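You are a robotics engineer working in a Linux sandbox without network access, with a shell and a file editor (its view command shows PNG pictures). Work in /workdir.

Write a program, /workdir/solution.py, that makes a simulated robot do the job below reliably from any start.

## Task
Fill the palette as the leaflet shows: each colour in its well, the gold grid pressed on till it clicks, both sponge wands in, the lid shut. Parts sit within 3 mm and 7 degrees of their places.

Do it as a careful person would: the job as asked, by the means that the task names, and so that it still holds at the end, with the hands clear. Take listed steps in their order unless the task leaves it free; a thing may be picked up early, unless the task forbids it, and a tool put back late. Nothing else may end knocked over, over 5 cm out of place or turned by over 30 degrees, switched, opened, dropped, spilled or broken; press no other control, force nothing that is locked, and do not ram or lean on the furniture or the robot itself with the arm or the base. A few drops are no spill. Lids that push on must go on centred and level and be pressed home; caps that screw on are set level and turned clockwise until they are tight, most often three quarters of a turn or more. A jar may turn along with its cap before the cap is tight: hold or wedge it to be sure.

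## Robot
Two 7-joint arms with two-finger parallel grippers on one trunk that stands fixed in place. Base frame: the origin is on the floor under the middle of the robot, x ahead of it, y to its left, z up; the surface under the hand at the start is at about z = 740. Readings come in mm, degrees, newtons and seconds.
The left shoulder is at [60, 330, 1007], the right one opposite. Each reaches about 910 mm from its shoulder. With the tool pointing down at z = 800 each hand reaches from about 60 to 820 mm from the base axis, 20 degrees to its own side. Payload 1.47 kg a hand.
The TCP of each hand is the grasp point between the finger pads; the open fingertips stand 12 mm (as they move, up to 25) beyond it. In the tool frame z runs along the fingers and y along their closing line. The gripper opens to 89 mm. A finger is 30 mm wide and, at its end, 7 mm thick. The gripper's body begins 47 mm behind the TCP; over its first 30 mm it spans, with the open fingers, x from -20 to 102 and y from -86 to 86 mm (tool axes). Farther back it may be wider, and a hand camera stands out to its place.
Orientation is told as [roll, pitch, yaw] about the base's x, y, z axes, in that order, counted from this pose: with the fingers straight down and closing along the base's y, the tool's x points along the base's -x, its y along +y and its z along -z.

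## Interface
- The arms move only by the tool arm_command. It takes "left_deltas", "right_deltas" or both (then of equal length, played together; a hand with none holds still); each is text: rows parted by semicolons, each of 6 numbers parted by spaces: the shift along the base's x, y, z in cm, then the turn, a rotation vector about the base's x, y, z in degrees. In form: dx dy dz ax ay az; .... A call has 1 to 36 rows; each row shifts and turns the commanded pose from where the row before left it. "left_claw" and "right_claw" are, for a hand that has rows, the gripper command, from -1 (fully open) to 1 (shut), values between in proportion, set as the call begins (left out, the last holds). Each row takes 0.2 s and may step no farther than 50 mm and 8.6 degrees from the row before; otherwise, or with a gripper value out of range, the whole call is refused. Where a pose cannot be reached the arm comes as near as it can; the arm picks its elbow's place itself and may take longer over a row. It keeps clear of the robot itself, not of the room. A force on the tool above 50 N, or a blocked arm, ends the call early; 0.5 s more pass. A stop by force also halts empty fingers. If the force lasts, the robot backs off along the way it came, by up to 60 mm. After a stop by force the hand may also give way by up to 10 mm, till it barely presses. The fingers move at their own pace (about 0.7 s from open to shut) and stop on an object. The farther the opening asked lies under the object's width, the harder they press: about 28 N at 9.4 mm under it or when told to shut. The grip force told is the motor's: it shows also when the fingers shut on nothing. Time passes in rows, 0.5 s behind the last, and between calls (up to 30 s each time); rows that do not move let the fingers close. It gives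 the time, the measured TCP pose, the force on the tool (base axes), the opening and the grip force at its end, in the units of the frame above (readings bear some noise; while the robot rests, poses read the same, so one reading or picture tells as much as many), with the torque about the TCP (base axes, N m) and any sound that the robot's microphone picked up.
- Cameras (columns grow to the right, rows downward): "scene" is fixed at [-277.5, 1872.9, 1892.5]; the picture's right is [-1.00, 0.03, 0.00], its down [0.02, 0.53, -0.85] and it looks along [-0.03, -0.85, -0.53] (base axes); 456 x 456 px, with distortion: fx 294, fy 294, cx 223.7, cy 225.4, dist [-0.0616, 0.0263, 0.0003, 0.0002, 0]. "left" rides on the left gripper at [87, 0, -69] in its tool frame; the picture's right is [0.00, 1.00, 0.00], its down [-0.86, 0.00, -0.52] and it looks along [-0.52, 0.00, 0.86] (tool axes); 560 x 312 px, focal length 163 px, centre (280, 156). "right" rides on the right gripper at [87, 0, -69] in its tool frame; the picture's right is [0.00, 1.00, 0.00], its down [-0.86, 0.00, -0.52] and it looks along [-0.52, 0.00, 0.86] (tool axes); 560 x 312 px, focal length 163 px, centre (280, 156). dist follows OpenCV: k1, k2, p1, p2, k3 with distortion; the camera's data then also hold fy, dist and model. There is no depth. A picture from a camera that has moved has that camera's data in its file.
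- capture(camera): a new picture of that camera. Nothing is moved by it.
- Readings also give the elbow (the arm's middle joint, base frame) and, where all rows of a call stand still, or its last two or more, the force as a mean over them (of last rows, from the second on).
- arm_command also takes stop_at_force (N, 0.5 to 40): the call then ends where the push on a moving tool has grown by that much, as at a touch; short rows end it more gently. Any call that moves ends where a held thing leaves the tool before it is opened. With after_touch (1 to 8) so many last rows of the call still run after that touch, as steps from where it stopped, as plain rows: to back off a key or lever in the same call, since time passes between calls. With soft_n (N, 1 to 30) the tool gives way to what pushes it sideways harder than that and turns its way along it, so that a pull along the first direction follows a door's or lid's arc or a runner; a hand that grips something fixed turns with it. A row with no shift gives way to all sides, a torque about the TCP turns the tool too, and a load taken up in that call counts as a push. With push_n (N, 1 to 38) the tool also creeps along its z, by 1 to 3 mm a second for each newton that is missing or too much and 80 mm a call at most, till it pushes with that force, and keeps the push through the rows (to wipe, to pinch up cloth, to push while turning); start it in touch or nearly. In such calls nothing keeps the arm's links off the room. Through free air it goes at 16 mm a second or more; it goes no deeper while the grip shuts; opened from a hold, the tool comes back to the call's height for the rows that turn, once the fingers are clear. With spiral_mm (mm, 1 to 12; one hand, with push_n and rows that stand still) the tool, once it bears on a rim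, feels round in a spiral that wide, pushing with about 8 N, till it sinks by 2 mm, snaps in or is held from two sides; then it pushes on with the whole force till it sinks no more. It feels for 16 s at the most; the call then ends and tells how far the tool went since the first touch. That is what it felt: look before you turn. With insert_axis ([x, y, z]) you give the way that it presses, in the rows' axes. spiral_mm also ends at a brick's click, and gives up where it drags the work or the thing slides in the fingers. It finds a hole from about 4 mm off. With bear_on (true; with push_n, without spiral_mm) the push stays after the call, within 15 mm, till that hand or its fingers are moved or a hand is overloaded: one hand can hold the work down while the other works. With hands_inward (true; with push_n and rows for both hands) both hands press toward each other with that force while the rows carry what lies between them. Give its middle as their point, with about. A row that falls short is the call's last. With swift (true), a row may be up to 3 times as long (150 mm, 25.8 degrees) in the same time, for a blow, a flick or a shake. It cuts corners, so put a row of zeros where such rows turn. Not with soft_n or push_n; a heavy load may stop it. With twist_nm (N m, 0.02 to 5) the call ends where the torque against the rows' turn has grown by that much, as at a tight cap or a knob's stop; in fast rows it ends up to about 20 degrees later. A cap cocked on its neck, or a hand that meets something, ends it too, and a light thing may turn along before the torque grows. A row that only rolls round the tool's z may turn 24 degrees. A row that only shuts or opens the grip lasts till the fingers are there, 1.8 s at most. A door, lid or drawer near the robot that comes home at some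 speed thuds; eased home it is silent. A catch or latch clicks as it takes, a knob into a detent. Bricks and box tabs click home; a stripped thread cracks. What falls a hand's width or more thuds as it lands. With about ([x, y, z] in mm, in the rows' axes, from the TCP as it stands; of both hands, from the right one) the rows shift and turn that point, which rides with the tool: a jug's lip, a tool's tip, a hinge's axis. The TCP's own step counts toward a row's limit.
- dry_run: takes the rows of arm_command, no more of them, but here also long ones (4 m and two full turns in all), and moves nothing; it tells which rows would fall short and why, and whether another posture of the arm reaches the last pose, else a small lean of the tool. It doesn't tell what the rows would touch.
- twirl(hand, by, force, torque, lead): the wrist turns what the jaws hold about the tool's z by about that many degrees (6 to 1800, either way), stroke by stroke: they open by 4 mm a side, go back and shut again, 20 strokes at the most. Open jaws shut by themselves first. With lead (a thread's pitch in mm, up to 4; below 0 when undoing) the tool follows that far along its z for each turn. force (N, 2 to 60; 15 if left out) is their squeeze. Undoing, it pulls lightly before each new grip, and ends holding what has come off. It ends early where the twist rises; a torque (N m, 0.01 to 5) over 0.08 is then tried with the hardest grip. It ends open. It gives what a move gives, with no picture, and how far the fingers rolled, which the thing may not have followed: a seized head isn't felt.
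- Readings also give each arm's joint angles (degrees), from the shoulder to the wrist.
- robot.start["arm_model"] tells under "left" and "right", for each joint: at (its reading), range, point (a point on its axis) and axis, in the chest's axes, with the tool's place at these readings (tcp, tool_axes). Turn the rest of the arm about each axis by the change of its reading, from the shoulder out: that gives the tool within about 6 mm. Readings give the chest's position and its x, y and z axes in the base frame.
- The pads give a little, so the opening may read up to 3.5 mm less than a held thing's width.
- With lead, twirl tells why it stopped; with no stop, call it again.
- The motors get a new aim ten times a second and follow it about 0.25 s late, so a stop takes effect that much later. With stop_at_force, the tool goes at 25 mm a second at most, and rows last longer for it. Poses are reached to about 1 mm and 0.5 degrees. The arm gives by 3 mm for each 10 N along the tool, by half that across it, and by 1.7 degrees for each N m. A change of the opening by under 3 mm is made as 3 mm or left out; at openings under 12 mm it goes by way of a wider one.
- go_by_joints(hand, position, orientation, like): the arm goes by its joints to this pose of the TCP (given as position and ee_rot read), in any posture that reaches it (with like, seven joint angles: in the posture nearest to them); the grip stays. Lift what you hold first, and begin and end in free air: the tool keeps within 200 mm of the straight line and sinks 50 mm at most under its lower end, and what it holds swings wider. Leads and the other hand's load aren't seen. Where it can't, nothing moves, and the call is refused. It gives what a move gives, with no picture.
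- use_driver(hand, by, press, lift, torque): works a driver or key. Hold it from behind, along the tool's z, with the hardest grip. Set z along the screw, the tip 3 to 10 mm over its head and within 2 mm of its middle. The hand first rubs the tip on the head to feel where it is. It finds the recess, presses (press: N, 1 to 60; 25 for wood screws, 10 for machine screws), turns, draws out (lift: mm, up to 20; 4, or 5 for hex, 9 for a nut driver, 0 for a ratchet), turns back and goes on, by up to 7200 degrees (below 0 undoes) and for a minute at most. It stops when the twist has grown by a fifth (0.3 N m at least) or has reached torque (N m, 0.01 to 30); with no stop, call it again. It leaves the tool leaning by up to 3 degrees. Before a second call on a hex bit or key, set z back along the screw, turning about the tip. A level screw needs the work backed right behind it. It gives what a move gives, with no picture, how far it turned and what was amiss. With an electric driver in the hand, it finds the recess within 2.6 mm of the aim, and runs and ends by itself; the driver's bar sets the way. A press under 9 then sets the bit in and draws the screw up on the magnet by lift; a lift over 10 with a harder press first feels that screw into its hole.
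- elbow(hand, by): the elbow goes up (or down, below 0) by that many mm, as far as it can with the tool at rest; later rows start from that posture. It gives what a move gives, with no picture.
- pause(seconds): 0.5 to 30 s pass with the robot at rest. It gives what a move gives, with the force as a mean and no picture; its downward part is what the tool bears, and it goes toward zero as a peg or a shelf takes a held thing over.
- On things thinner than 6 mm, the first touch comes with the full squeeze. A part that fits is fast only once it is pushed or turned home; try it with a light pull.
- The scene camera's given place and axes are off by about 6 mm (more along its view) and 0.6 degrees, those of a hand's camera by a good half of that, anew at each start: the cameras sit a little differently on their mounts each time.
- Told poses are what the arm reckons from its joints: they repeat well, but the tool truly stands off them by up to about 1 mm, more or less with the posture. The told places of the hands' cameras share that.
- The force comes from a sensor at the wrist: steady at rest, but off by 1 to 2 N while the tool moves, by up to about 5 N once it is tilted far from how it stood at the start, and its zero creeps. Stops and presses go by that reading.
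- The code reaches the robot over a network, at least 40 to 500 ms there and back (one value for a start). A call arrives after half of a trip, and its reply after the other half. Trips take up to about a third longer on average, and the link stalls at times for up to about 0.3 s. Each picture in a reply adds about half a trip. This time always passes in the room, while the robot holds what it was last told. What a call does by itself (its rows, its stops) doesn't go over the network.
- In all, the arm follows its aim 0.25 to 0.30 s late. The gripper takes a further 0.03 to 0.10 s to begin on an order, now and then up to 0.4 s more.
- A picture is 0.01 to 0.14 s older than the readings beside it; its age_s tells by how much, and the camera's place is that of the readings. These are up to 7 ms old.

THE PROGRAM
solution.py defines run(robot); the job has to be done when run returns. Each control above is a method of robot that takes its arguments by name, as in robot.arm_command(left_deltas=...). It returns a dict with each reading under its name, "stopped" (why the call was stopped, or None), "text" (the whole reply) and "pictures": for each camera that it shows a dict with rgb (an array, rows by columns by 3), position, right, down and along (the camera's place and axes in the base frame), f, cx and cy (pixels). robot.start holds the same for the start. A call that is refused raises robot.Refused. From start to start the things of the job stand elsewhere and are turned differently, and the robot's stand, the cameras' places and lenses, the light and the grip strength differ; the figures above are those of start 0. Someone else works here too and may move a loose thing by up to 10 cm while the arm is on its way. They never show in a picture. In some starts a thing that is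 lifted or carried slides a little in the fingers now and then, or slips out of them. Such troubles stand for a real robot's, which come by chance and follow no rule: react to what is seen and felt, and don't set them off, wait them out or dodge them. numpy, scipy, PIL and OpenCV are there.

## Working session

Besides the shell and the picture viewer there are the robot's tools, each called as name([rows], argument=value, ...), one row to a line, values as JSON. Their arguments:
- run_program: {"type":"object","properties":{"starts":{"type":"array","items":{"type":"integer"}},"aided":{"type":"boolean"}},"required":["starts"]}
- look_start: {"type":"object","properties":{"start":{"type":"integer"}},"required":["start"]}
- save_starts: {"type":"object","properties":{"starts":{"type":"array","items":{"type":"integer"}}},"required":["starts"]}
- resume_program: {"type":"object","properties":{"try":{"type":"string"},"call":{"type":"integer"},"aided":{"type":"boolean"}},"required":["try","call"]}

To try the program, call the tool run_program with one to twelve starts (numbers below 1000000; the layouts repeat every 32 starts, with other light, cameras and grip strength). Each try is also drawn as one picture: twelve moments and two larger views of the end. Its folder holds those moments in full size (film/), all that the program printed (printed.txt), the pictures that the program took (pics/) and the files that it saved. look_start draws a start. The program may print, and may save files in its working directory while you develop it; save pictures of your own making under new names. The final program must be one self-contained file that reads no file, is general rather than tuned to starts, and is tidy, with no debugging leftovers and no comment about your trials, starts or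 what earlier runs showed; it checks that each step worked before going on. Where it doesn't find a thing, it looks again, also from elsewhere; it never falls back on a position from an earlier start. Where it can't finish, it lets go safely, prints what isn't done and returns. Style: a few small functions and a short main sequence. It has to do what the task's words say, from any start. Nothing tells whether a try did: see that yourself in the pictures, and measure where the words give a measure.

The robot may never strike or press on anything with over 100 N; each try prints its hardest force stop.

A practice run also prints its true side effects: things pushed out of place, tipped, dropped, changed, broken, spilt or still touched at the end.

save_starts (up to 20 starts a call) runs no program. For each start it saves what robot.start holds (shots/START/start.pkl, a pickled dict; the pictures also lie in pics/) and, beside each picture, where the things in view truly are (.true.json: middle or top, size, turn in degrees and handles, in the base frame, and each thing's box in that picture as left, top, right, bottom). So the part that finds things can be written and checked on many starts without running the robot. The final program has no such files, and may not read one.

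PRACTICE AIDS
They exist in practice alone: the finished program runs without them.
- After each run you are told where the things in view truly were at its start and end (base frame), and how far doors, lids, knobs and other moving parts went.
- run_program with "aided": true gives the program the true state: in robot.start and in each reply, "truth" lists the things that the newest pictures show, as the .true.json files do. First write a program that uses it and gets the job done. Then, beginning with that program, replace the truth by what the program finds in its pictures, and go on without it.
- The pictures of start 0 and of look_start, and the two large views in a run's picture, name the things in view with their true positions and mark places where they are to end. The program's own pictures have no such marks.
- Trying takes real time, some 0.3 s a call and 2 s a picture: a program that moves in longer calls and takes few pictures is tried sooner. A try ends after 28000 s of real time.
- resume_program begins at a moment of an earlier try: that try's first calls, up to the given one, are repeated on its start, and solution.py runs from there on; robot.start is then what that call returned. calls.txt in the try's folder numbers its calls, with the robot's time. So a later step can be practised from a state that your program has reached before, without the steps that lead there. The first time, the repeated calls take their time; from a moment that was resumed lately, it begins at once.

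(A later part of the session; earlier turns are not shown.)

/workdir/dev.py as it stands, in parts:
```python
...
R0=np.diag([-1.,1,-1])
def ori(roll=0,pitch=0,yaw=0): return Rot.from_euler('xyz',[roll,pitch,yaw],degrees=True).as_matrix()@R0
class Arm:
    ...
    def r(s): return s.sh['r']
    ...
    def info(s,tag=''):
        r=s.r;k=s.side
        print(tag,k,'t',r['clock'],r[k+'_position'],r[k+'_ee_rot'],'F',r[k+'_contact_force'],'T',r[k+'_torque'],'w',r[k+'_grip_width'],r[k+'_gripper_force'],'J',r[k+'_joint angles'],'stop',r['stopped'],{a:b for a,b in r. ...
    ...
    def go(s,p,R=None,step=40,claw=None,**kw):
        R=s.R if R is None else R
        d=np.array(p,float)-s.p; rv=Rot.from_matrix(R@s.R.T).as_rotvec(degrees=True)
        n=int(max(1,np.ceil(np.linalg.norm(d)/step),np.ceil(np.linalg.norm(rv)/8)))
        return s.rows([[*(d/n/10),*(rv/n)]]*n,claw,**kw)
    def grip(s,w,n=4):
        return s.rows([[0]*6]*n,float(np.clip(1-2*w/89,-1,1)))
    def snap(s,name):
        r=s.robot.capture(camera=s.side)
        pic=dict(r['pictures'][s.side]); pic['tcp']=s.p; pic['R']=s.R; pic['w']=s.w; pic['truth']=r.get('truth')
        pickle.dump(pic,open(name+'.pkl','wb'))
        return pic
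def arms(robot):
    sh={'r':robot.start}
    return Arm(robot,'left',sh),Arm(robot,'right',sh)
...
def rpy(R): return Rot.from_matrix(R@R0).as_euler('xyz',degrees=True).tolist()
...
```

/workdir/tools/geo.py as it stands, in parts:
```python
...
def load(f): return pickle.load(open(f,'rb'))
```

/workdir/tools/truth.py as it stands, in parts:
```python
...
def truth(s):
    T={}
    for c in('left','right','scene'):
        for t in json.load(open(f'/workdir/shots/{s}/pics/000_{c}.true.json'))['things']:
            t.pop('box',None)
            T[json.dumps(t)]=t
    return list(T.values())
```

```bash
cd /workdir; cat tools/geo.py tools/truth.py tools/show.py tools/cal0.py; head -c 3000 runs/008_start8/printed.txt
```

```text
import numpy as np,cv2,pickle
def project(pic,P):
    d=np.asarray(P,float)-pic['position']
    z=d@pic['along']
    return np.stack([pic['cx']+pic['f']*(d@pic['right'])/z,pic['cy']+pic['f']*(d@pic['down'])/z],-1)
def ray(pic,u,v):
    return pic['along']+(u-pic['cx'])/pic['f']*pic['right']+(v-pic['cy'])/pic['f']*pic['down']
def hit(pic,u,v,z):
    r=ray(pic,u,v); return pic['position']+r*(z-pic['position'][2])/r[2]
def rect(pic,o,a,b,na,nb):
    j,i=np.meshgrid(np.arange(na),np.arange(nb))
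    P=np.array(o,float)+j[...,None]*np.array(a,float)+i[...,None]*np.array(b,float)
    uv=project(pic,P).astype(np.float32)-0.5
    return cv2.remap(pic['rgb'],uv[...,0],uv[...,1],cv2.INTER_CUBIC)
def load(f): return pickle.load(open(f,'rb'))
import json
def truth(s):
    T={}
    for c in('left','right','scene'):
        for t in json.load(open(f'/workdir/shots/{s}/pics/000_{c}.true.json'))['things']:
            t.pop('box',None)
            T[json.dumps(t)]=t
    return list(T.values())
import sys,pickle,cv2,numpy as np
# show.py out scale cols files...
out,sc,cols=sys.argv[1],float(sys.argv[2]),int(sys.argv[3])
ims=[]
for f in sys.argv[4:]:
    im=pickle.load(open(f,'rb'))['rgb'][...,::-1] if f.endswith('pkl') else cv2.imread(f)
    im=cv2.resize(np.ascontiguousarray(im[::-1,::-1]),None,fx=sc,fy=sc,interpolation=cv2.INTER_CUBIC)
    cv2.putText(im,f.split('/')[-1],(5,20),0,0.6,(0,255,255),1)
    ims.append(im)
while len(ims)%cols: ims.append(ims[0]*0)
cv2.imwrite(out,np.vstack([np.hstack(ims[i:i+cols]) for i in range(0,len(ims),cols)]))
import sys,glob; sys.path.insert(0,'/workdir/tools')
from geo import *
from truth import *
from scipy.optimize import least_squares
from scipy.spatial.transform import Rotation as Rot
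from scipy.ndimage import map_coordinates
def corr(pic,x):
    A=np.array([pic['right'],pic['down'],pic['along']]).T
    B=A@Rot.from_rotvec(np.radians(x[3:6])).as_matrix()
    q=dict(pic); q['position']=pic['position']+A@x[:3]; q['right'],q['down'],q['along']=B.T
    if len(x)>6: q['f']=pic['f']+x[6]
    return q
def centroid(pic,c):
    uv=project(pic,c)
    if (c-pic['position'])@pic['along']<20 or not(15<uv[0]<545 and 15<uv[1]<297): return None
    im=rect(pic,c+[-35,-35,0],[0,.25,0],[.25,0,0],281,281).astype(float)
    col=np.median(im[130:150,130:150].reshape(-1,3),0)
    ch=col-col.mean()
    if np.linalg.norm(ch)<35: return None
    bg=np.median(im.reshape(-1,3),0); bg/=np.linalg.norm(bg)
    ch=col-(col@bg)*bg
    a=(im@ch)/(ch@ch)
    n,lab=cv2.connectedComponents((a>.5).astype(np.uint8))
    m=lab==lab[140,140]
    area=m.sum()/16
    if not 620<area<820: return None
    i,j=np.nonzero(m)
    P=c+[i.mean()*.25-35,j.mean()*.25-35,0]
    return project(pic,P),area
def calib(files,s,focal=False):
    pans=[np.array(t['centre'])+[0,0,4] for t in truth(s) if 'pan' in t['name']]
    pics=[load(f) for f in files]
    x=np.zeros(7 if focal else 6)
    for it in range(2):
        obs=[(k,j,*o) for k,p in enumerate(pics) for j,c in enumerate(pans) if (o:=centroid(corr(p,x),c))]
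        def res(y):
            x=y[:-18];d=y[-18:].reshape(9,2)
            return np.concatenate([project(corr(pics[k],x),pans[j]+[*d[j],0])-uv for k,j,uv,a in obs]+[d.ravel()*0.6])
        r=least_squares(res,np.r_[x,np.zeros(18)],loss='soft_l1',f_scale=.4); x=r.x[:-18]
    return x,r,obs
if __name__=='__main__':
  for h in 'rl':
    for focal in(0,1):
        x,r,obs=calib(sorted(glob.glob(f'runs/006_start6/{h}*.pkl')),6,focal)
        print(h,x.round(2),len(obs),'rms',r.fun[:-18].std(),np.sqrt(np.median([o[3] for o in obs])),r.x[-18:].round(1))
    e=r.fun[:-18].reshape(-1,2)
    for k in sorted(set(o[0] for o in obs)):
        m=[o[0]==k for o in obs]; print(k,sum(m),e[m].mean(0).round(2),e[m].std(0).round(2))
 left t 2.8 [399.5, 330.0, 1030.2] [0.0, -0.1, 19.8] F [-0.1, 0.0, 0.2] T [-0.01, -0.01, -0.01] w 88.8 0.1 J [14.2, -27.9, -11.5, 132.3, -5.6, 75.1, -154.8] stop None {}
 right t 4.2 [419.1, -200.2, 1029.8] [-0.1, 0.1, 0.0] F [-0.2, -0.2, -0.1] T [0.02, -0.03, 0.0] w 88.8 0.0 J [-70.6, -59.9, 57.8, 121.0, 47.5, 97.9, 156.5] stop None {}
up right t 5.5 [419.5, -200.1, 1029.5] [0.0, 0.1, 0.0] F [0.3, -0.4, 0.1] T [0.04, 0.04, 0.0] w 88.8 0.0 J [-49.0, -36.7, 53.4, 123.7, 29.0, 81.5, 173.5] stop None {}
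[-6.9, -189.1, 1261.0]
roll right t 9.2 [419.9, -200.6, 1029.8] [0.1, 0.1, -29.8] F [-0.1, 0.2, 0.2] T [-0.04, 0.0, 0.0] w 88.8 0.1 J [12.0, -18.8, 6.6, 125.5, 2.4, 73.2, -132.6] stop None {}
[14.9, -332.9, 1301.0]
up right t 10.3 [420.0, -200.4, 1029.9] [0.1, 0.1, -30.1] F [0.0, 0.2, 0.1] T [-0.03, 0.0, 0.0] w 88.8 0.1 J [11.9, -18.8, 6.7, 125.4, 2.4, 73.2, -132.3] stop None {}
[14.9, -332.9, 1301.0]
{'stopped': None, 'text': 'right hand would fall short: row 2 (row 2: the arm is stretched; short by 76.0 mm and 0.0 degrees; no clear posture reaches the last pose from here)', 'right hand would fall short': 'row 2 (row 2: the arm is stretched; short by 76.0 mm and 0.0 degrees; no clear posture reaches the last pose from here)', 'truth': [{'name': 'cream colour pan', 'centre': [418.0, 121.0, 744.0], 'size': [28.0, 28.0, 8.0], 'yaw': -169.0, 'tilt': 0, 'foot_top_z': [740.0, 748.0]}, {'name': 'yellow colour pan', 'centre': [335.0, -174.0, 744.0], 'size': [28.0, 28.0, 8.0], 'yaw': -32.0, 'tilt': 0, 'foot_top_z': [740.0, 748.0]}, {'name': 'orange colour pan', 'centre': [501.0, -217.0, 744.0], 'size': [28.0, 28.0, 8.0], 'yaw': -171.0, 'tilt': 0, 'foot_top_z': [740.0, 748.0]}, {'name': 'pink colour pan', 'centre': [399.0, 35.0, 744.0], 'size': [28.0, 28.0, 8.0], 'yaw': -47.0, 'tilt': 0, 'foot_top_z': [740.0, 748.0]}, {'name': 'red colour pan', 'centre': [449.0, -266.0, 744.0], 'size': [28.0, 28.0, 8.0], 'yaw': -6.0, 'tilt': 0, 'foot_top_z': [740.0, 748.0]}, {'name': 'brown colour pan', 'centre': [675.0, -77.0, 744.0], 'size': [28.0, 28.0, 8.0], 'yaw': 146.0, 'tilt': 0, 'foot_top_z': [740.0, 748.0]}, {'name': 'green colour pan', 'centre': [555.0, -283.0, 744.0], 'size': [28.0, 28.0, 8.0], 'yaw': 42.0, 'tilt': 0, 'foot_top_z': [740.0, 748.0]}, {'name': 'blue colour pan', 'centre':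 [340.0, 23.0, 744.0], 'size': [28.0, 28.0, 8.0], 'yaw': 102.0, 'tilt': 0, 'foot_top_z': [740.0, 748.0]}, {'name': 'purple colour pan', 'centre': [360.0, 242.0, 744.0], 'size': [28.0, 28.0, 8.0], 'yaw': 32.0, 'tilt': 0, 'foot_top_z': [740.0, 748.0]}, {'name': 'sponge wand', 'centre': [656.0, -263.0, 755.0], 'size': [8.0, 8.0, 87.0], 'yaw': -175.0, 'tilt': 90, 'foot_top_z': [750.0, 760.0]}, {'name': 'sponge wand', 'centre': [700.0, -260.0, 755.0], 'size': [8.0, 8.0, 87.0], 'yaw': -175.0, 'tilt': 90, 'foot_top_z': [750.0, 760.0]}, {'name': 'gold grid', 'centre': [611.0, 150.0, 744.0], 'size': [122.0, 122.0, 8.0], 'yaw': -54.0, 'tilt': 0, 'foot_top_z': [740.0, 748.0]}, {'name': 'balm sti
```

```bash
cd /workdir; cat tools/lay.py; ls view; python -c "
import sys; sys.path.insert(0,'tools')
from truth import *
import numpy as np
for s in range(32):
    T=truth(s); C=[t for t in T if t['name']=='palette case'][0]['centre']
    g=[t for t in T if t['name']=='gold grid']
    w=[t for t in T if t['name']=='sponge wand']
    p=[(t['name'][:3],int(t['centre'][0]),int(t['centre'][1])) for t in T if 'pan' in t['name']]
    print(s,C[:2],'G',[(x['centre'][:2],x['yaw']) for x in g],'W',[(x['centre'][:2],x['yaw']) for x in w][:1],' '.join('%s%d,%d'%q for q in p))
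"
```

```text
import sys; sys.path.insert(0,'tools')
from truth import *
import cv2,numpy as np,pickle
COL=dict(cream=(235,225,190),yellow=(240,200,30),orange=(240,120,30),pink=(240,140,180),red=(200,30,40),brown=(110,60,40),green=(40,150,70),blue=(40,90,210),purple=(120,50,160))
ims=[]
S=0.5
for s in range(32):
    im=np.full((330,420,3),170,np.uint8)
    def P(x,y): return (int((350-y)*S),int((900-x)*S))
    def rect(c,a,b,yaw,col,th=-1):
        r=np.radians(yaw);u=np.array([np.cos(r),np.sin(r)]);v=np.array([-u[1],u[0]])
        pts=np.array([P(*(np.array(c[:2])+i*a/2*u+j*b/2*v)) for i,j in((1,1),(1,-1),(-1,-1),(-1,1))])
        if th<0: cv2.fillPoly(im,[pts],col)
        else: cv2.polylines(im,[pts],True,col,th)
    T=truth(s); names=[t['name'] for t in T]
    case=[0,0]
    for t in T:
        c=t['centre']
        if t['name']=='balm stick': case=[c[0]+176,c[1]-370]
        if t['name']=='palette lid': case=[c[0]-109,c[1]]
        if t['name']=='palette case': case=c[:2]
        if t['name']=='applicator rest' : print(t)
    rect(case,163,122,0,(20,20,20))
    rect([case[0]+110,case[1]],62,122,0,(255,200,200),1)
    for t in T:
        n=t['name']
        if 'pan' in n: rect(t['centre'],28,28,t['yaw'],COL[n.split()[0]])
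        elif 'wand' in n: rect(t['centre'],8,87,t['yaw'],(255,0,150))
        elif 'grid' in n: rect(t['centre'],122,122,t['yaw'],(200,160,40),2)
        elif 'size' in t and 'case' not in n: rect(t['centre'],t['size'][0],t['size'][1],t['yaw'],(0,0,0),1)
        elif 'case' in n: assert t['centre'][:2]==case,(t,case)
    d=pickle.load(open(f'shots/{s}/start.pkl','rb'))
    for h in('left','right'): cv2.circle(im,P(*d[h+'_position'][:2]),3,(255,255,255),-1)
    cv2.putText(im,f'{s} case {case} n{sum("pan" in n for n in names)}',(5,320),0,0.5,(0,0,0),1)
    cv2.rectangle(im,(0,0),(419,329),(0,0,0),1)
    ims.append(im)
    print(s,case,d['left_position'],d['right_position'],sorted(set(n for n in names if 'pan' not in n)), d['pictures']['scene']['position'], d['pictures']['left']['f'], d['chest position'])
for k in range(2):
    cv2.imwrite(f'view/lay{k}.png',np.vstack([np.hstack(ims[16*k+4*i:16*k+4*i+4]) for i in range(4)])[...,::-1])
a.png
b.png
c.png
lay0.png
lay1.png
0 [622.0, -70.0] G [([657.0, 172.0], 132.0)] W [([677.0, -263.0], 164.0)] cre543,-204 yel450,-238 ora578,-284 pin484,-108 red608,-225 bro707,44 gre475,20 blu461,182 pur778,-110Traceback (most recent call last):
  File "<string>", line 6, in <module>
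    T=truth(s); C=[t for t in T if t['name']=='palette case'][0]['centre']
                  ~~~~~~~~~~~~~~~~~~~~~~~~~~~~~~~~~~~~~~~~~~~^^^
IndexError: list index out of range
```

View /workdir/start0/pics/000_scene.png

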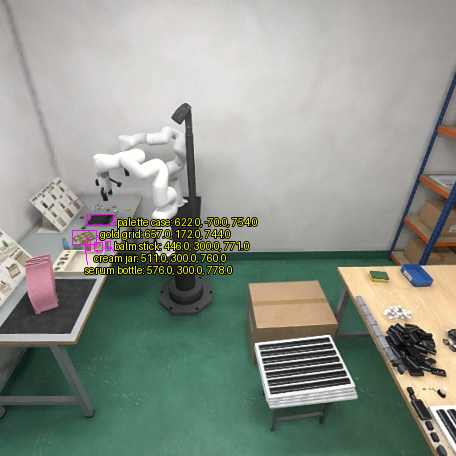

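View /workdir/view/lay0.png

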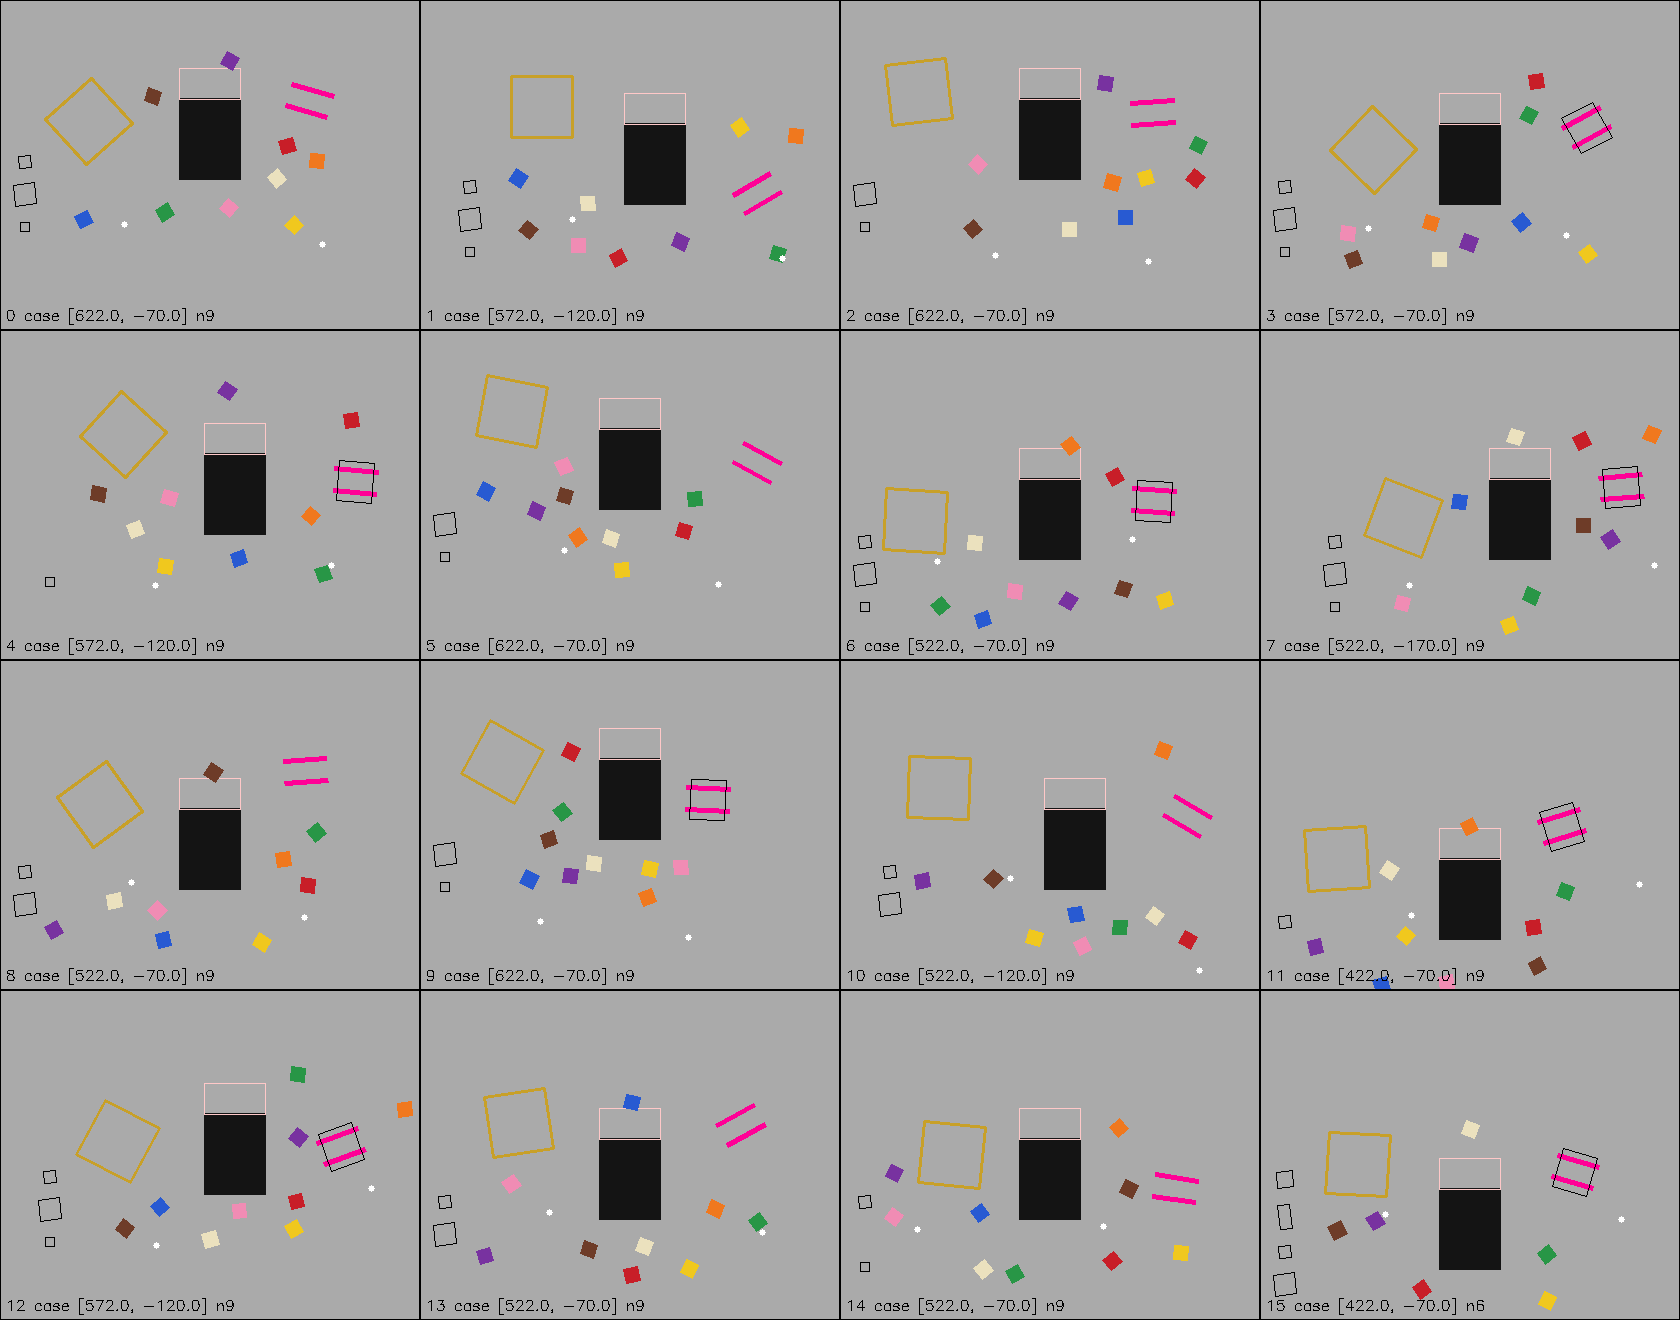

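View /workdir/view/lay1.png

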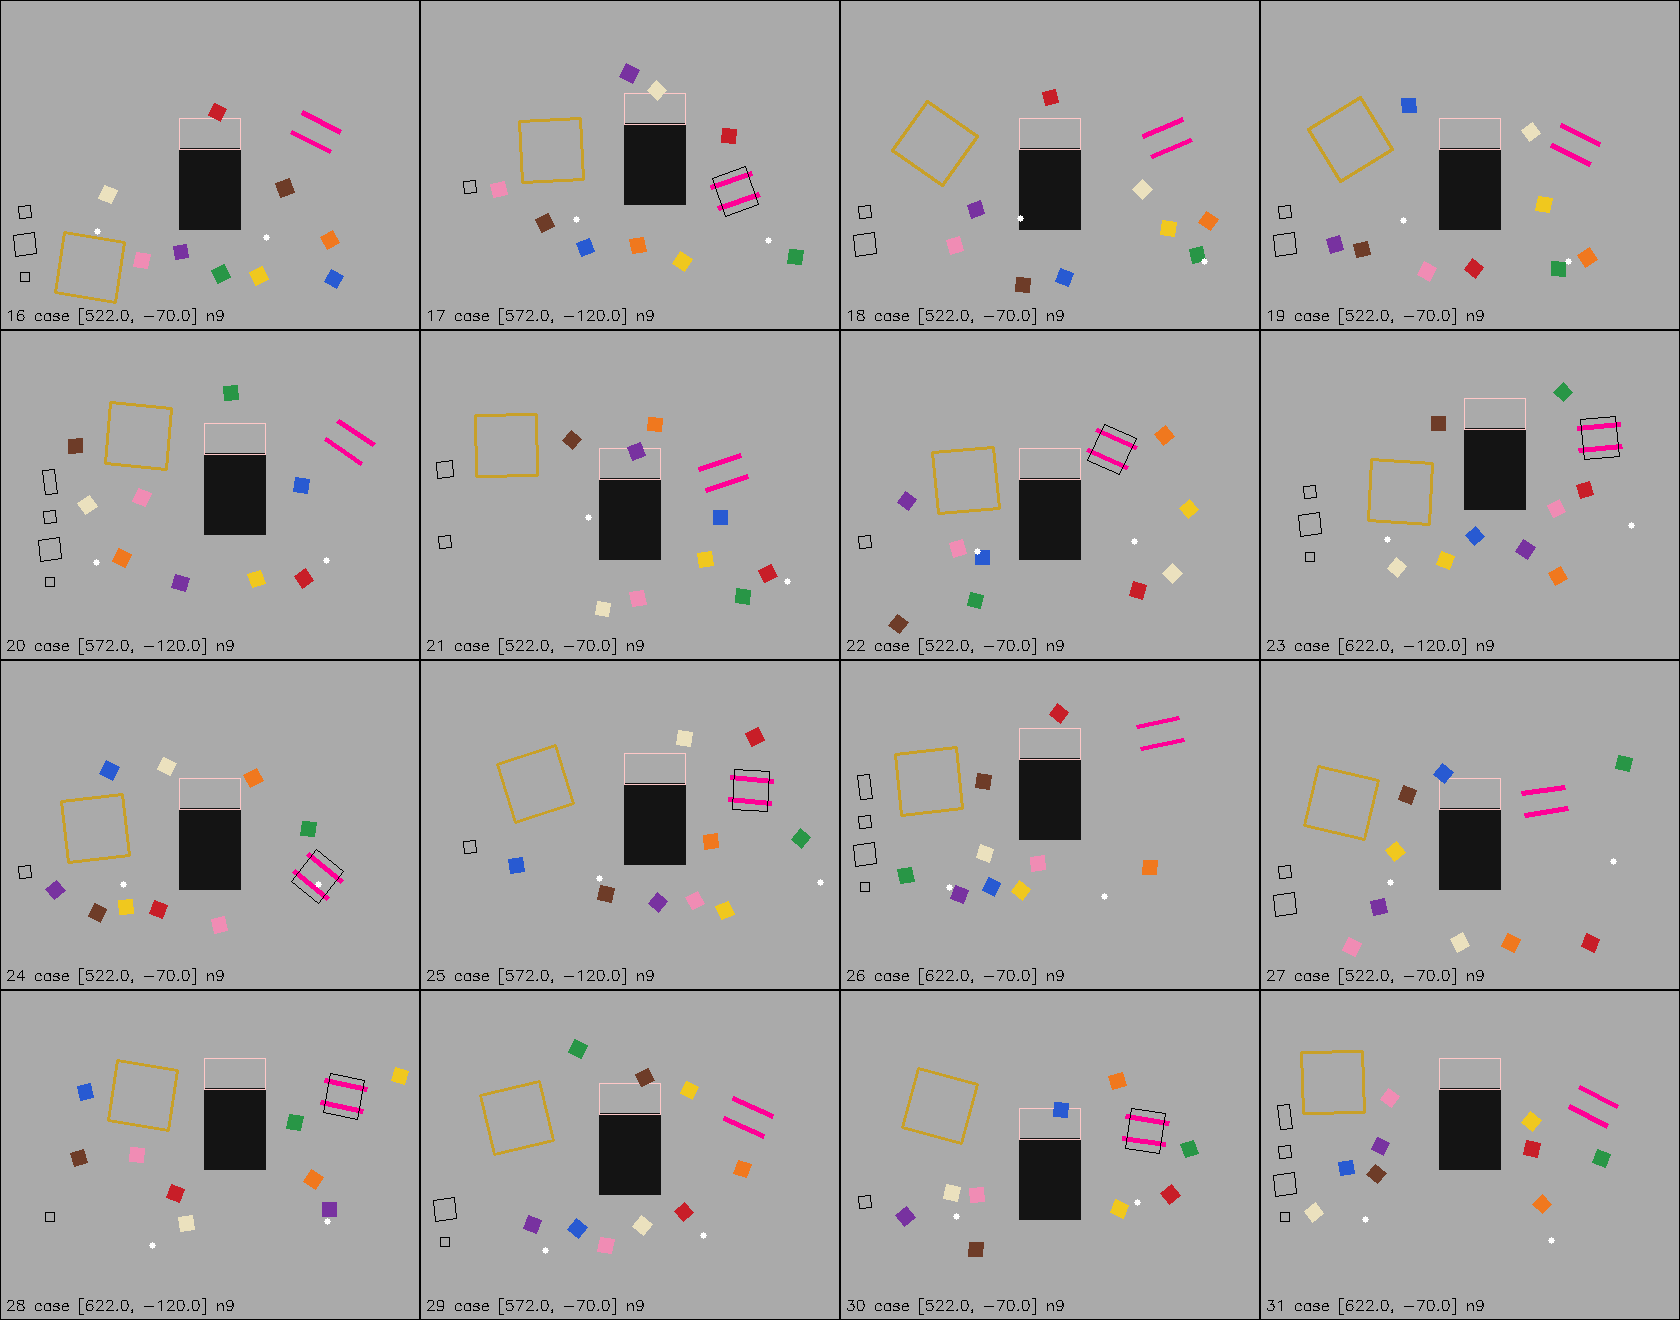

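```bash
cd /workdir; python tools/show.py view/a.png 1 3 runs/006_start6/r{00,02,04,06,08,10,12,14,16,18,20}.pkl runs/006_start6/l04.pkl; python - <<'E'
import pickle,glob,numpy as np
for f in sorted(glob.glob('runs/006_start6/[rl]*.pkl')):
    p=pickle.load(open(f,'rb')); 
    from dev import rpy
    print(f[-7:],p['tcp'].round(),np.round(rpy(p['R'])),p['w'])
E
```

```text
l00.pkl [500. 149. 950.] [0. 0. 0.] 88.8
l01.pkl [500. 190. 850.] [0. 0. 0.] 88.8
l02.pkl [490. 201. 851.] [-0. 25. -0.] 88.8
l03.pkl [520. 200. 800.] [-0.  0.  0.] 88.8
l04.pkl [520. 160. 800.] [0. 0. 0.] 88.8
l05.pkl [500. 139. 900.] [ 0. -0.  0.] 88.8
l06.pkl [460. -70. 900.] [ 0. -0. -0.] 88.8
l07.pkl [480. -69. 850.] [-0. 25.  0.] 88.8
l08.pkl [460. -70. 849.] [ 0.  1. 45.] 88.8
l09.pkl [440. -70. 850.] [ 0. -0. 90.] 88.8
r00.pkl [461. -70. 980.] [ 0.  0. -0.] 88.8
r01.pkl [462. -71. 900.] [-0. -0.  0.] 88.8
r02.pkl [461. -70. 850.] [ 0. 25.  0.] 88.8
r03.pkl [502. -70. 820.] [ 0. 25. -0.] 88.8
r04.pkl [462. -69. 796.] [0. 0. 0.] 88.8
r05.pkl [502. -70. 795.] [-0. -0.  0.] 88.8
r06.pkl [542. -70. 795.] [0. 0. 0.] 88.8
r07.pkl [432. -70. 795.] [ 0. 20.  0.] 88.8
r08.pkl [462. -70. 795.] [  0.   0. -45.] 88.8
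r09.pkl [461. -70. 795.] [  0.   0. -90.] 88.8
r10.pkl [ 462. -110.  795.] [  0.  -0. -90.] 88.8
r11.pkl [462. -30. 795.] [  0.  -0. -90.] 88.8
r12.pkl [462. -31. 900.] [ -0.   0. -90.] 88.8
r13.pkl [462. -69. 970.] [   0.    0. -135.] 88.8
r14.pkl [482. -70. 970.] [  0.  -0. -60.] 88.8
r15.pkl [ 483. -222.  969.] [  0.   0. -30.] 88.8
r16.pkl [ 557. -278.  801.] [-0.  0. -4.] 88.8
r17.pkl [ 556. -279.  800.] [-0. 25. -4.] 88.8
r18.pkl [ 558. -277.  800.] [  0.   0. -94.] 88.8
r19.pkl [ 482. -270. 1000.] [ -0.  -0. -20.] 88.8
r20.pkl [ 433. -298. 1013.] [ -0.   0. -10.] 88.8
```

View /workdir/view/a.png

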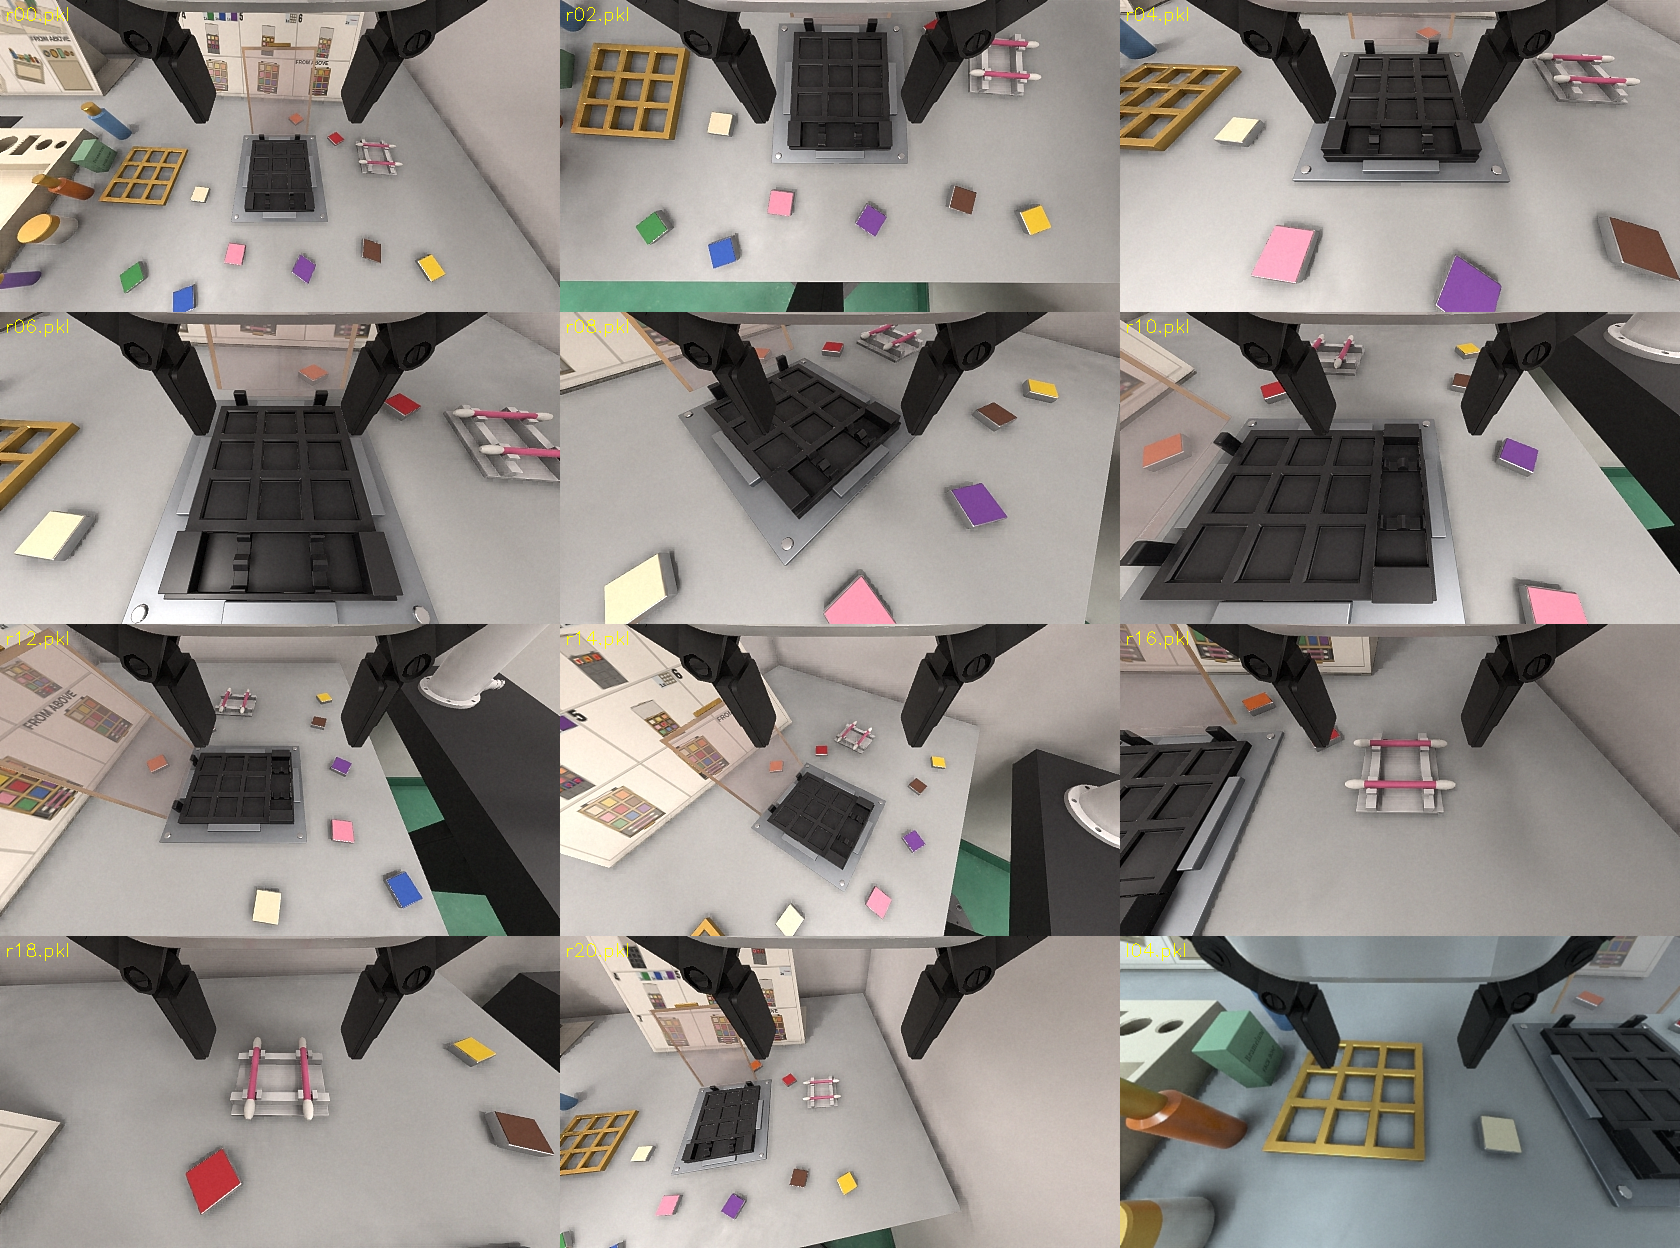

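```bash
cd /workdir; cat >> dev.py <<'E'
ORDER='cream yellow orange pink red brown green blue purple'.split()
SH={'left':np.array([60,330.]),'right':np.array([60,-330.])}
def az(A,p): d=np.array(p[:2])-SH[A.side]; return np.degrees(np.arctan2(d[1],d[0]))
def yaw_now(A):
    y=A.r[A.side+'_ee_rot'][2]; q7=A.r[A.side+'_joint angles'][6]; s=1 if A.side=='left' else -1
    e=az(A,A.p)+s*(q7+180)
    return y+360*round((e-y)/360)
def travel(A,p,yaw,pitch=0,claw=None,step=45):
    y0=yaw_now(A); p0=A.p; R=A.R; pt0=rpy(ori(0,0,-y0)@R0@R)[1]
    n=int(max(1,np.ceil(np.linalg.norm(np.array(p)-p0)/step),np.ceil((abs(yaw-y0)+abs(pitch-pt0))/8)))
    rows=[]
    for i in range(1,n+1):
        Q=ori(0,pt0+(pitch-pt0)*i/n,y0+(yaw-y0)*i/n)
        rows.append([*((np.array(p)-p0)/n/10),*Rot.from_matrix(Q@R.T).as_rotvec(degrees=True)]); R=Q
    for i in range(0,n,36): A.rows(rows[i:i+36],claw)
    if A.r['stopped'] or np.linalg.norm(A.p-p)>3: A.info('SHORT')
def fine(A,p,R):
    for i in range(3):
        if np.linalg.norm(A.p-p)<.3 and np.linalg.norm(Rot.from_matrix(R@A.R.T).as_rotvec(degrees=True))<.3: break
        A.go(p,R)
    return i
def cl(w): return float(np.clip(1-2*w/89,-1,1))
def tr(r,name): return [t for t in r.get('truth',[]) if t['name'].startswith(name)]
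def extra(r): return {k:v for k,v in r.items() if not k.startswith(('left','right','chest')) and k not in('text','truth','pictures','clock')}
E
cat > solution.py <<'E'
import sys,time,os; sys.path.insert(0,'/workdir')
from dev import *
def run(robot):
    L,R=arms(robot)
    T=robot.start['truth']
    L.go([380,330,1030],ori(0,0,20))
    R.go([420,-200,1030],ori())
    R.sh['r']=robot.elbow(hand='right',by=200)
    travel(R,[420,-200,1000],-20); R.info('ready')
    R.sh['r']=robot.elbow(hand='right',by=200)
    O=np.array([585.5,-120,0])
    for k,name in enumerate(ORDER):
        t=tr(robot.start,name)[0]; c=np.array(t['centre']); a=az(R,c)
        yaw=min((t['yaw']+90*j for j in range(-6,3) if t['yaw']+90*j<a-15),key=abs)
        travel(R,[*R.p[:2],830],yaw_now(R))
        travel(R,[c[0],c[1],830],yaw,claw=cl(42))
        R.go([c[0],c[1],780],ori(0,0,yaw)); p=np.array([c[0],c[1],740+25.3+3.8]); n=fine(R,p,ori(0,0,yaw))
        R.snap(f'g{k}')
        R.grip(20); R.info('grip%d'%n)
        R.go(R.p+[0,0,50]); 
        w=O+[38-38*(k//3),38-38*(k%3),0]
        travel(R,w+[0,0,820],0); 
        R.go(w+[0,0,788],ori()); n=fine(R,w+[0,0,788],ori()); pic=R.snap(f'h{k}'); print(name,n,R.p,R.r['right_ee_rot'],R.r['right_joint angles'],tr(pic,name))
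        R.rows([[0,0,-.15,0,0,0]]*9,stop_at_force=3); R.info('down'); print(extra(R.r))
        R.grip(32); R.info('open')
        R.go(R.p+[0,0,40]); pic=R.snap(f'i{k}'); print(w,tr(pic,name))
E
```

```text
(no output)
```

run_program(starts=[1], aided=true)

```text
start 1: the program ran to its end; ended at 274 s after 177 calls; force stops 0; side effects: none; picture: runs/009_start1/film.png
truly, at the start (base frame, mm): cream colour pan middle [493.0, 14.0, 744.0], turned -87.0 degrees; yellow colour pan middle [645.0, -290.0, 744.0], turned 35.0 degrees; orange colour pan middle [628.0, -402.0, 744.0], turned -3.0 degrees; pink colour pan middle [409.0, 33.0, 744.0], turned -93.0 degrees; red colour pan middle [384.0, -47.0, 744.0], turned 28.0 degrees; brown colour pan middle [440.0, 133.0, 744.0], turned -131.0 degrees; green colour pan middle [392.0, -366.0, 744.0], turned -16.0 degrees; blue colour pan middle [543.0, 153.0, 744.0], turned 144.0 degrees; purple colour pan middle [416.0, -171.0, 744.0], turned 66.0 degrees; sponge wand middle [494.0, -336.0, 755.0], turned -149.0 degrees; sponge wand middle [531.0, -314.0, 755.0], turned -149.0 degrees; gold grid middle [687.0, 107.0, 744.0], turned 90.0 degrees; serum bottle middle [526.0, 250.0, 778.0], turned -84.0 degrees; balm stick middle [396.0, 250.0, 771.0], turned -84.0 degrees; cream jar middle [461.0, 250.0, 760.0], turned -84.0 degrees; palette lid middle [681.0, -120.0, 839.0], turned to 112.0 degrees (shut 0.0, open 112.0)
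truly, at the end (base frame, mm): cream colour pan middle [623.0, -81.0, 752.0], turned -90.0 degrees; yellow colour pan middle [623.0, -119.0, 752.0], turned 90.0 degrees; orange colour pan middle [623.0, -157.0, 752.0], turned 90.0 degrees; pink colour pan middle [586.0, -81.0, 752.0], turned -90.0 degrees; red colour pan middle [586.0, -119.0, 752.0], turned 90.0 degrees; brown colour pan middle [586.0, -157.0, 752.0], turned -90.0 degrees; green colour pan middle [547.0, -81.0, 752.0], turned 90.0 degrees; blue colour pan middle [547.0, -120.0, 752.0], turned -180.0 degrees; purple colour pan middle [547.0, -158.0, 752.0], turned 90.0 degrees; sponge wand middle [494.0, -336.0, 755.0], turned -149.0 degrees; sponge wand middle [531.0, -314.0, 755.0], turned -149.0 degrees; gold grid middle [687.0, 107.0, 744.0], turned 90.0 degrees; palette case middle [572.0, -119.0, 754.0], turned -90.0 degrees; palette lid middle [681.0, -119.0, 839.0], turned to 112.0 degrees (shut 0.0, open 112.0); applicator rest middle [512.0, -325.0, 748.0], turned -59.0 degrees; balm stick middle [396.0, 250.0, 771.0], turned -84.0 degrees
truly, parts that move: palette lid turns from 0 (shut) to 112 (open) degrees: 112 at the start, 112 to 112 on the way, 112 at the end
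180.0, 'tilt': 0, 'foot_top_z': [759.0, 767.0]}]
down right t 244.1 [547.3, -119.9, 777.2] [-0.4, -0.1, 0.0] F [0.6, 0.5, 0.5] T [-0.06, 0.05, 0.02] w 28.0 27.6 J [4.5, 28.9, 19.9, 113.8, -15.5, 39.9, -145.9] stop stopped in row 9 (right hand): the force on the tool changed by as much as was asked; the commanded pose now lies on the row's line, as far along as the tool got {}
{'stopped': "stopped in row 9 (right hand): the force on the tool changed by as much as was asked; the commanded pose now lies on the row's line, as far along as the tool got", 'stopped in row 9 (right hand)': "the force on the tool changed by as much as was asked; the commanded pose now lies on the row's line, as far along as the tool got"}
open right t 246.1 [547.2, -119.9, 777.2] [-0.4, -0.1, 0.1] F [0.4, 0.5, 0.2] T [-0.07, 0.05, 0.02] w 32.1 0.0 J [4.5, 28.9, 19.9, 113.8, -15.5, 39.9, -145.9] stop None {}
[ 547.5 -120.     0. ] [{'name': 'blue colour pan', 'centre': [547.0, -120.0, 752.0], 'size': [28.0, 28.0, 8.0], 'yaw': -180.0, 'tilt': 0, 'foot_top_z': [748.0, 756.0]}]
grip2 right t 258.8 [416.4, -170.5, 769.8] [-0.5, 0.1, -23.7] F [0.4, 0.3, 0.1] T [-0.02, 0.07, 0.03] w 28.0 27.3 J [1.3, 9.0, 22.0, 145.1, -8.1, 27.2, -126.1] stop None {}
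purple 2 [ 548.1 -158.2  788.4] [0.2, -0.1, -0.4] [-0.5, 25.4, 20.7, 117.2, -13.6, 39.4, -150.7] [{'name': 'purple colour pan', 'centre': [548.0, -158.0, 763.0], 'size': [28.0, 28.0, 8.0], 'yaw': 90.0, 'tilt': 1, 'foot_top_z': [758.0, 767.0]}]
down right t 270.2 [547.5, -158.5, 778.2] [0.2, -0.1, -0.4] F [0.5, 0.3, 0.4] T [-0.02, 0.05, 0.02] w 28.0 27.5 J [-0.3, 26.6, 20.3, 117.5, -14.4, 38.1, -150.2] stop stopped in row 8 (right hand): the force on the tool changed by as much as was asked; the commanded pose now lies on the row's line, as far along as the tool got {}
{'stopped': "stopped in row 8 (right hand): the force on the tool changed by as much as was asked; the commanded pose now lies on the row's line, as far along as the tool got", 'stopped in row 8 (right hand)': "the force on the tool changed by as much as was asked; the commanded pose now lies on the row's line, as far along as the tool got"}
open right t 272.1 [547.5, -158.5, 778.2] [0.2, -0.1, -0.4] F [0.4, 0.3, 0.0] T [-0.03, 0.05, 0.03] w 32.1 0.1 J [-0.3, 26.6, 20.3, 117.5, -14.4, 38.1, -150.2] stop None {}
[ 547.5 -158.     0. ] [{'name': 'purple colour pan', 'centre': [547.0, -158.0, 752.0], 'size': [28.0, 28.0, 8.0], 'yaw': 90.0, 'tilt': 0, 'foot_top_z': [748.0, 756.0]}]
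```

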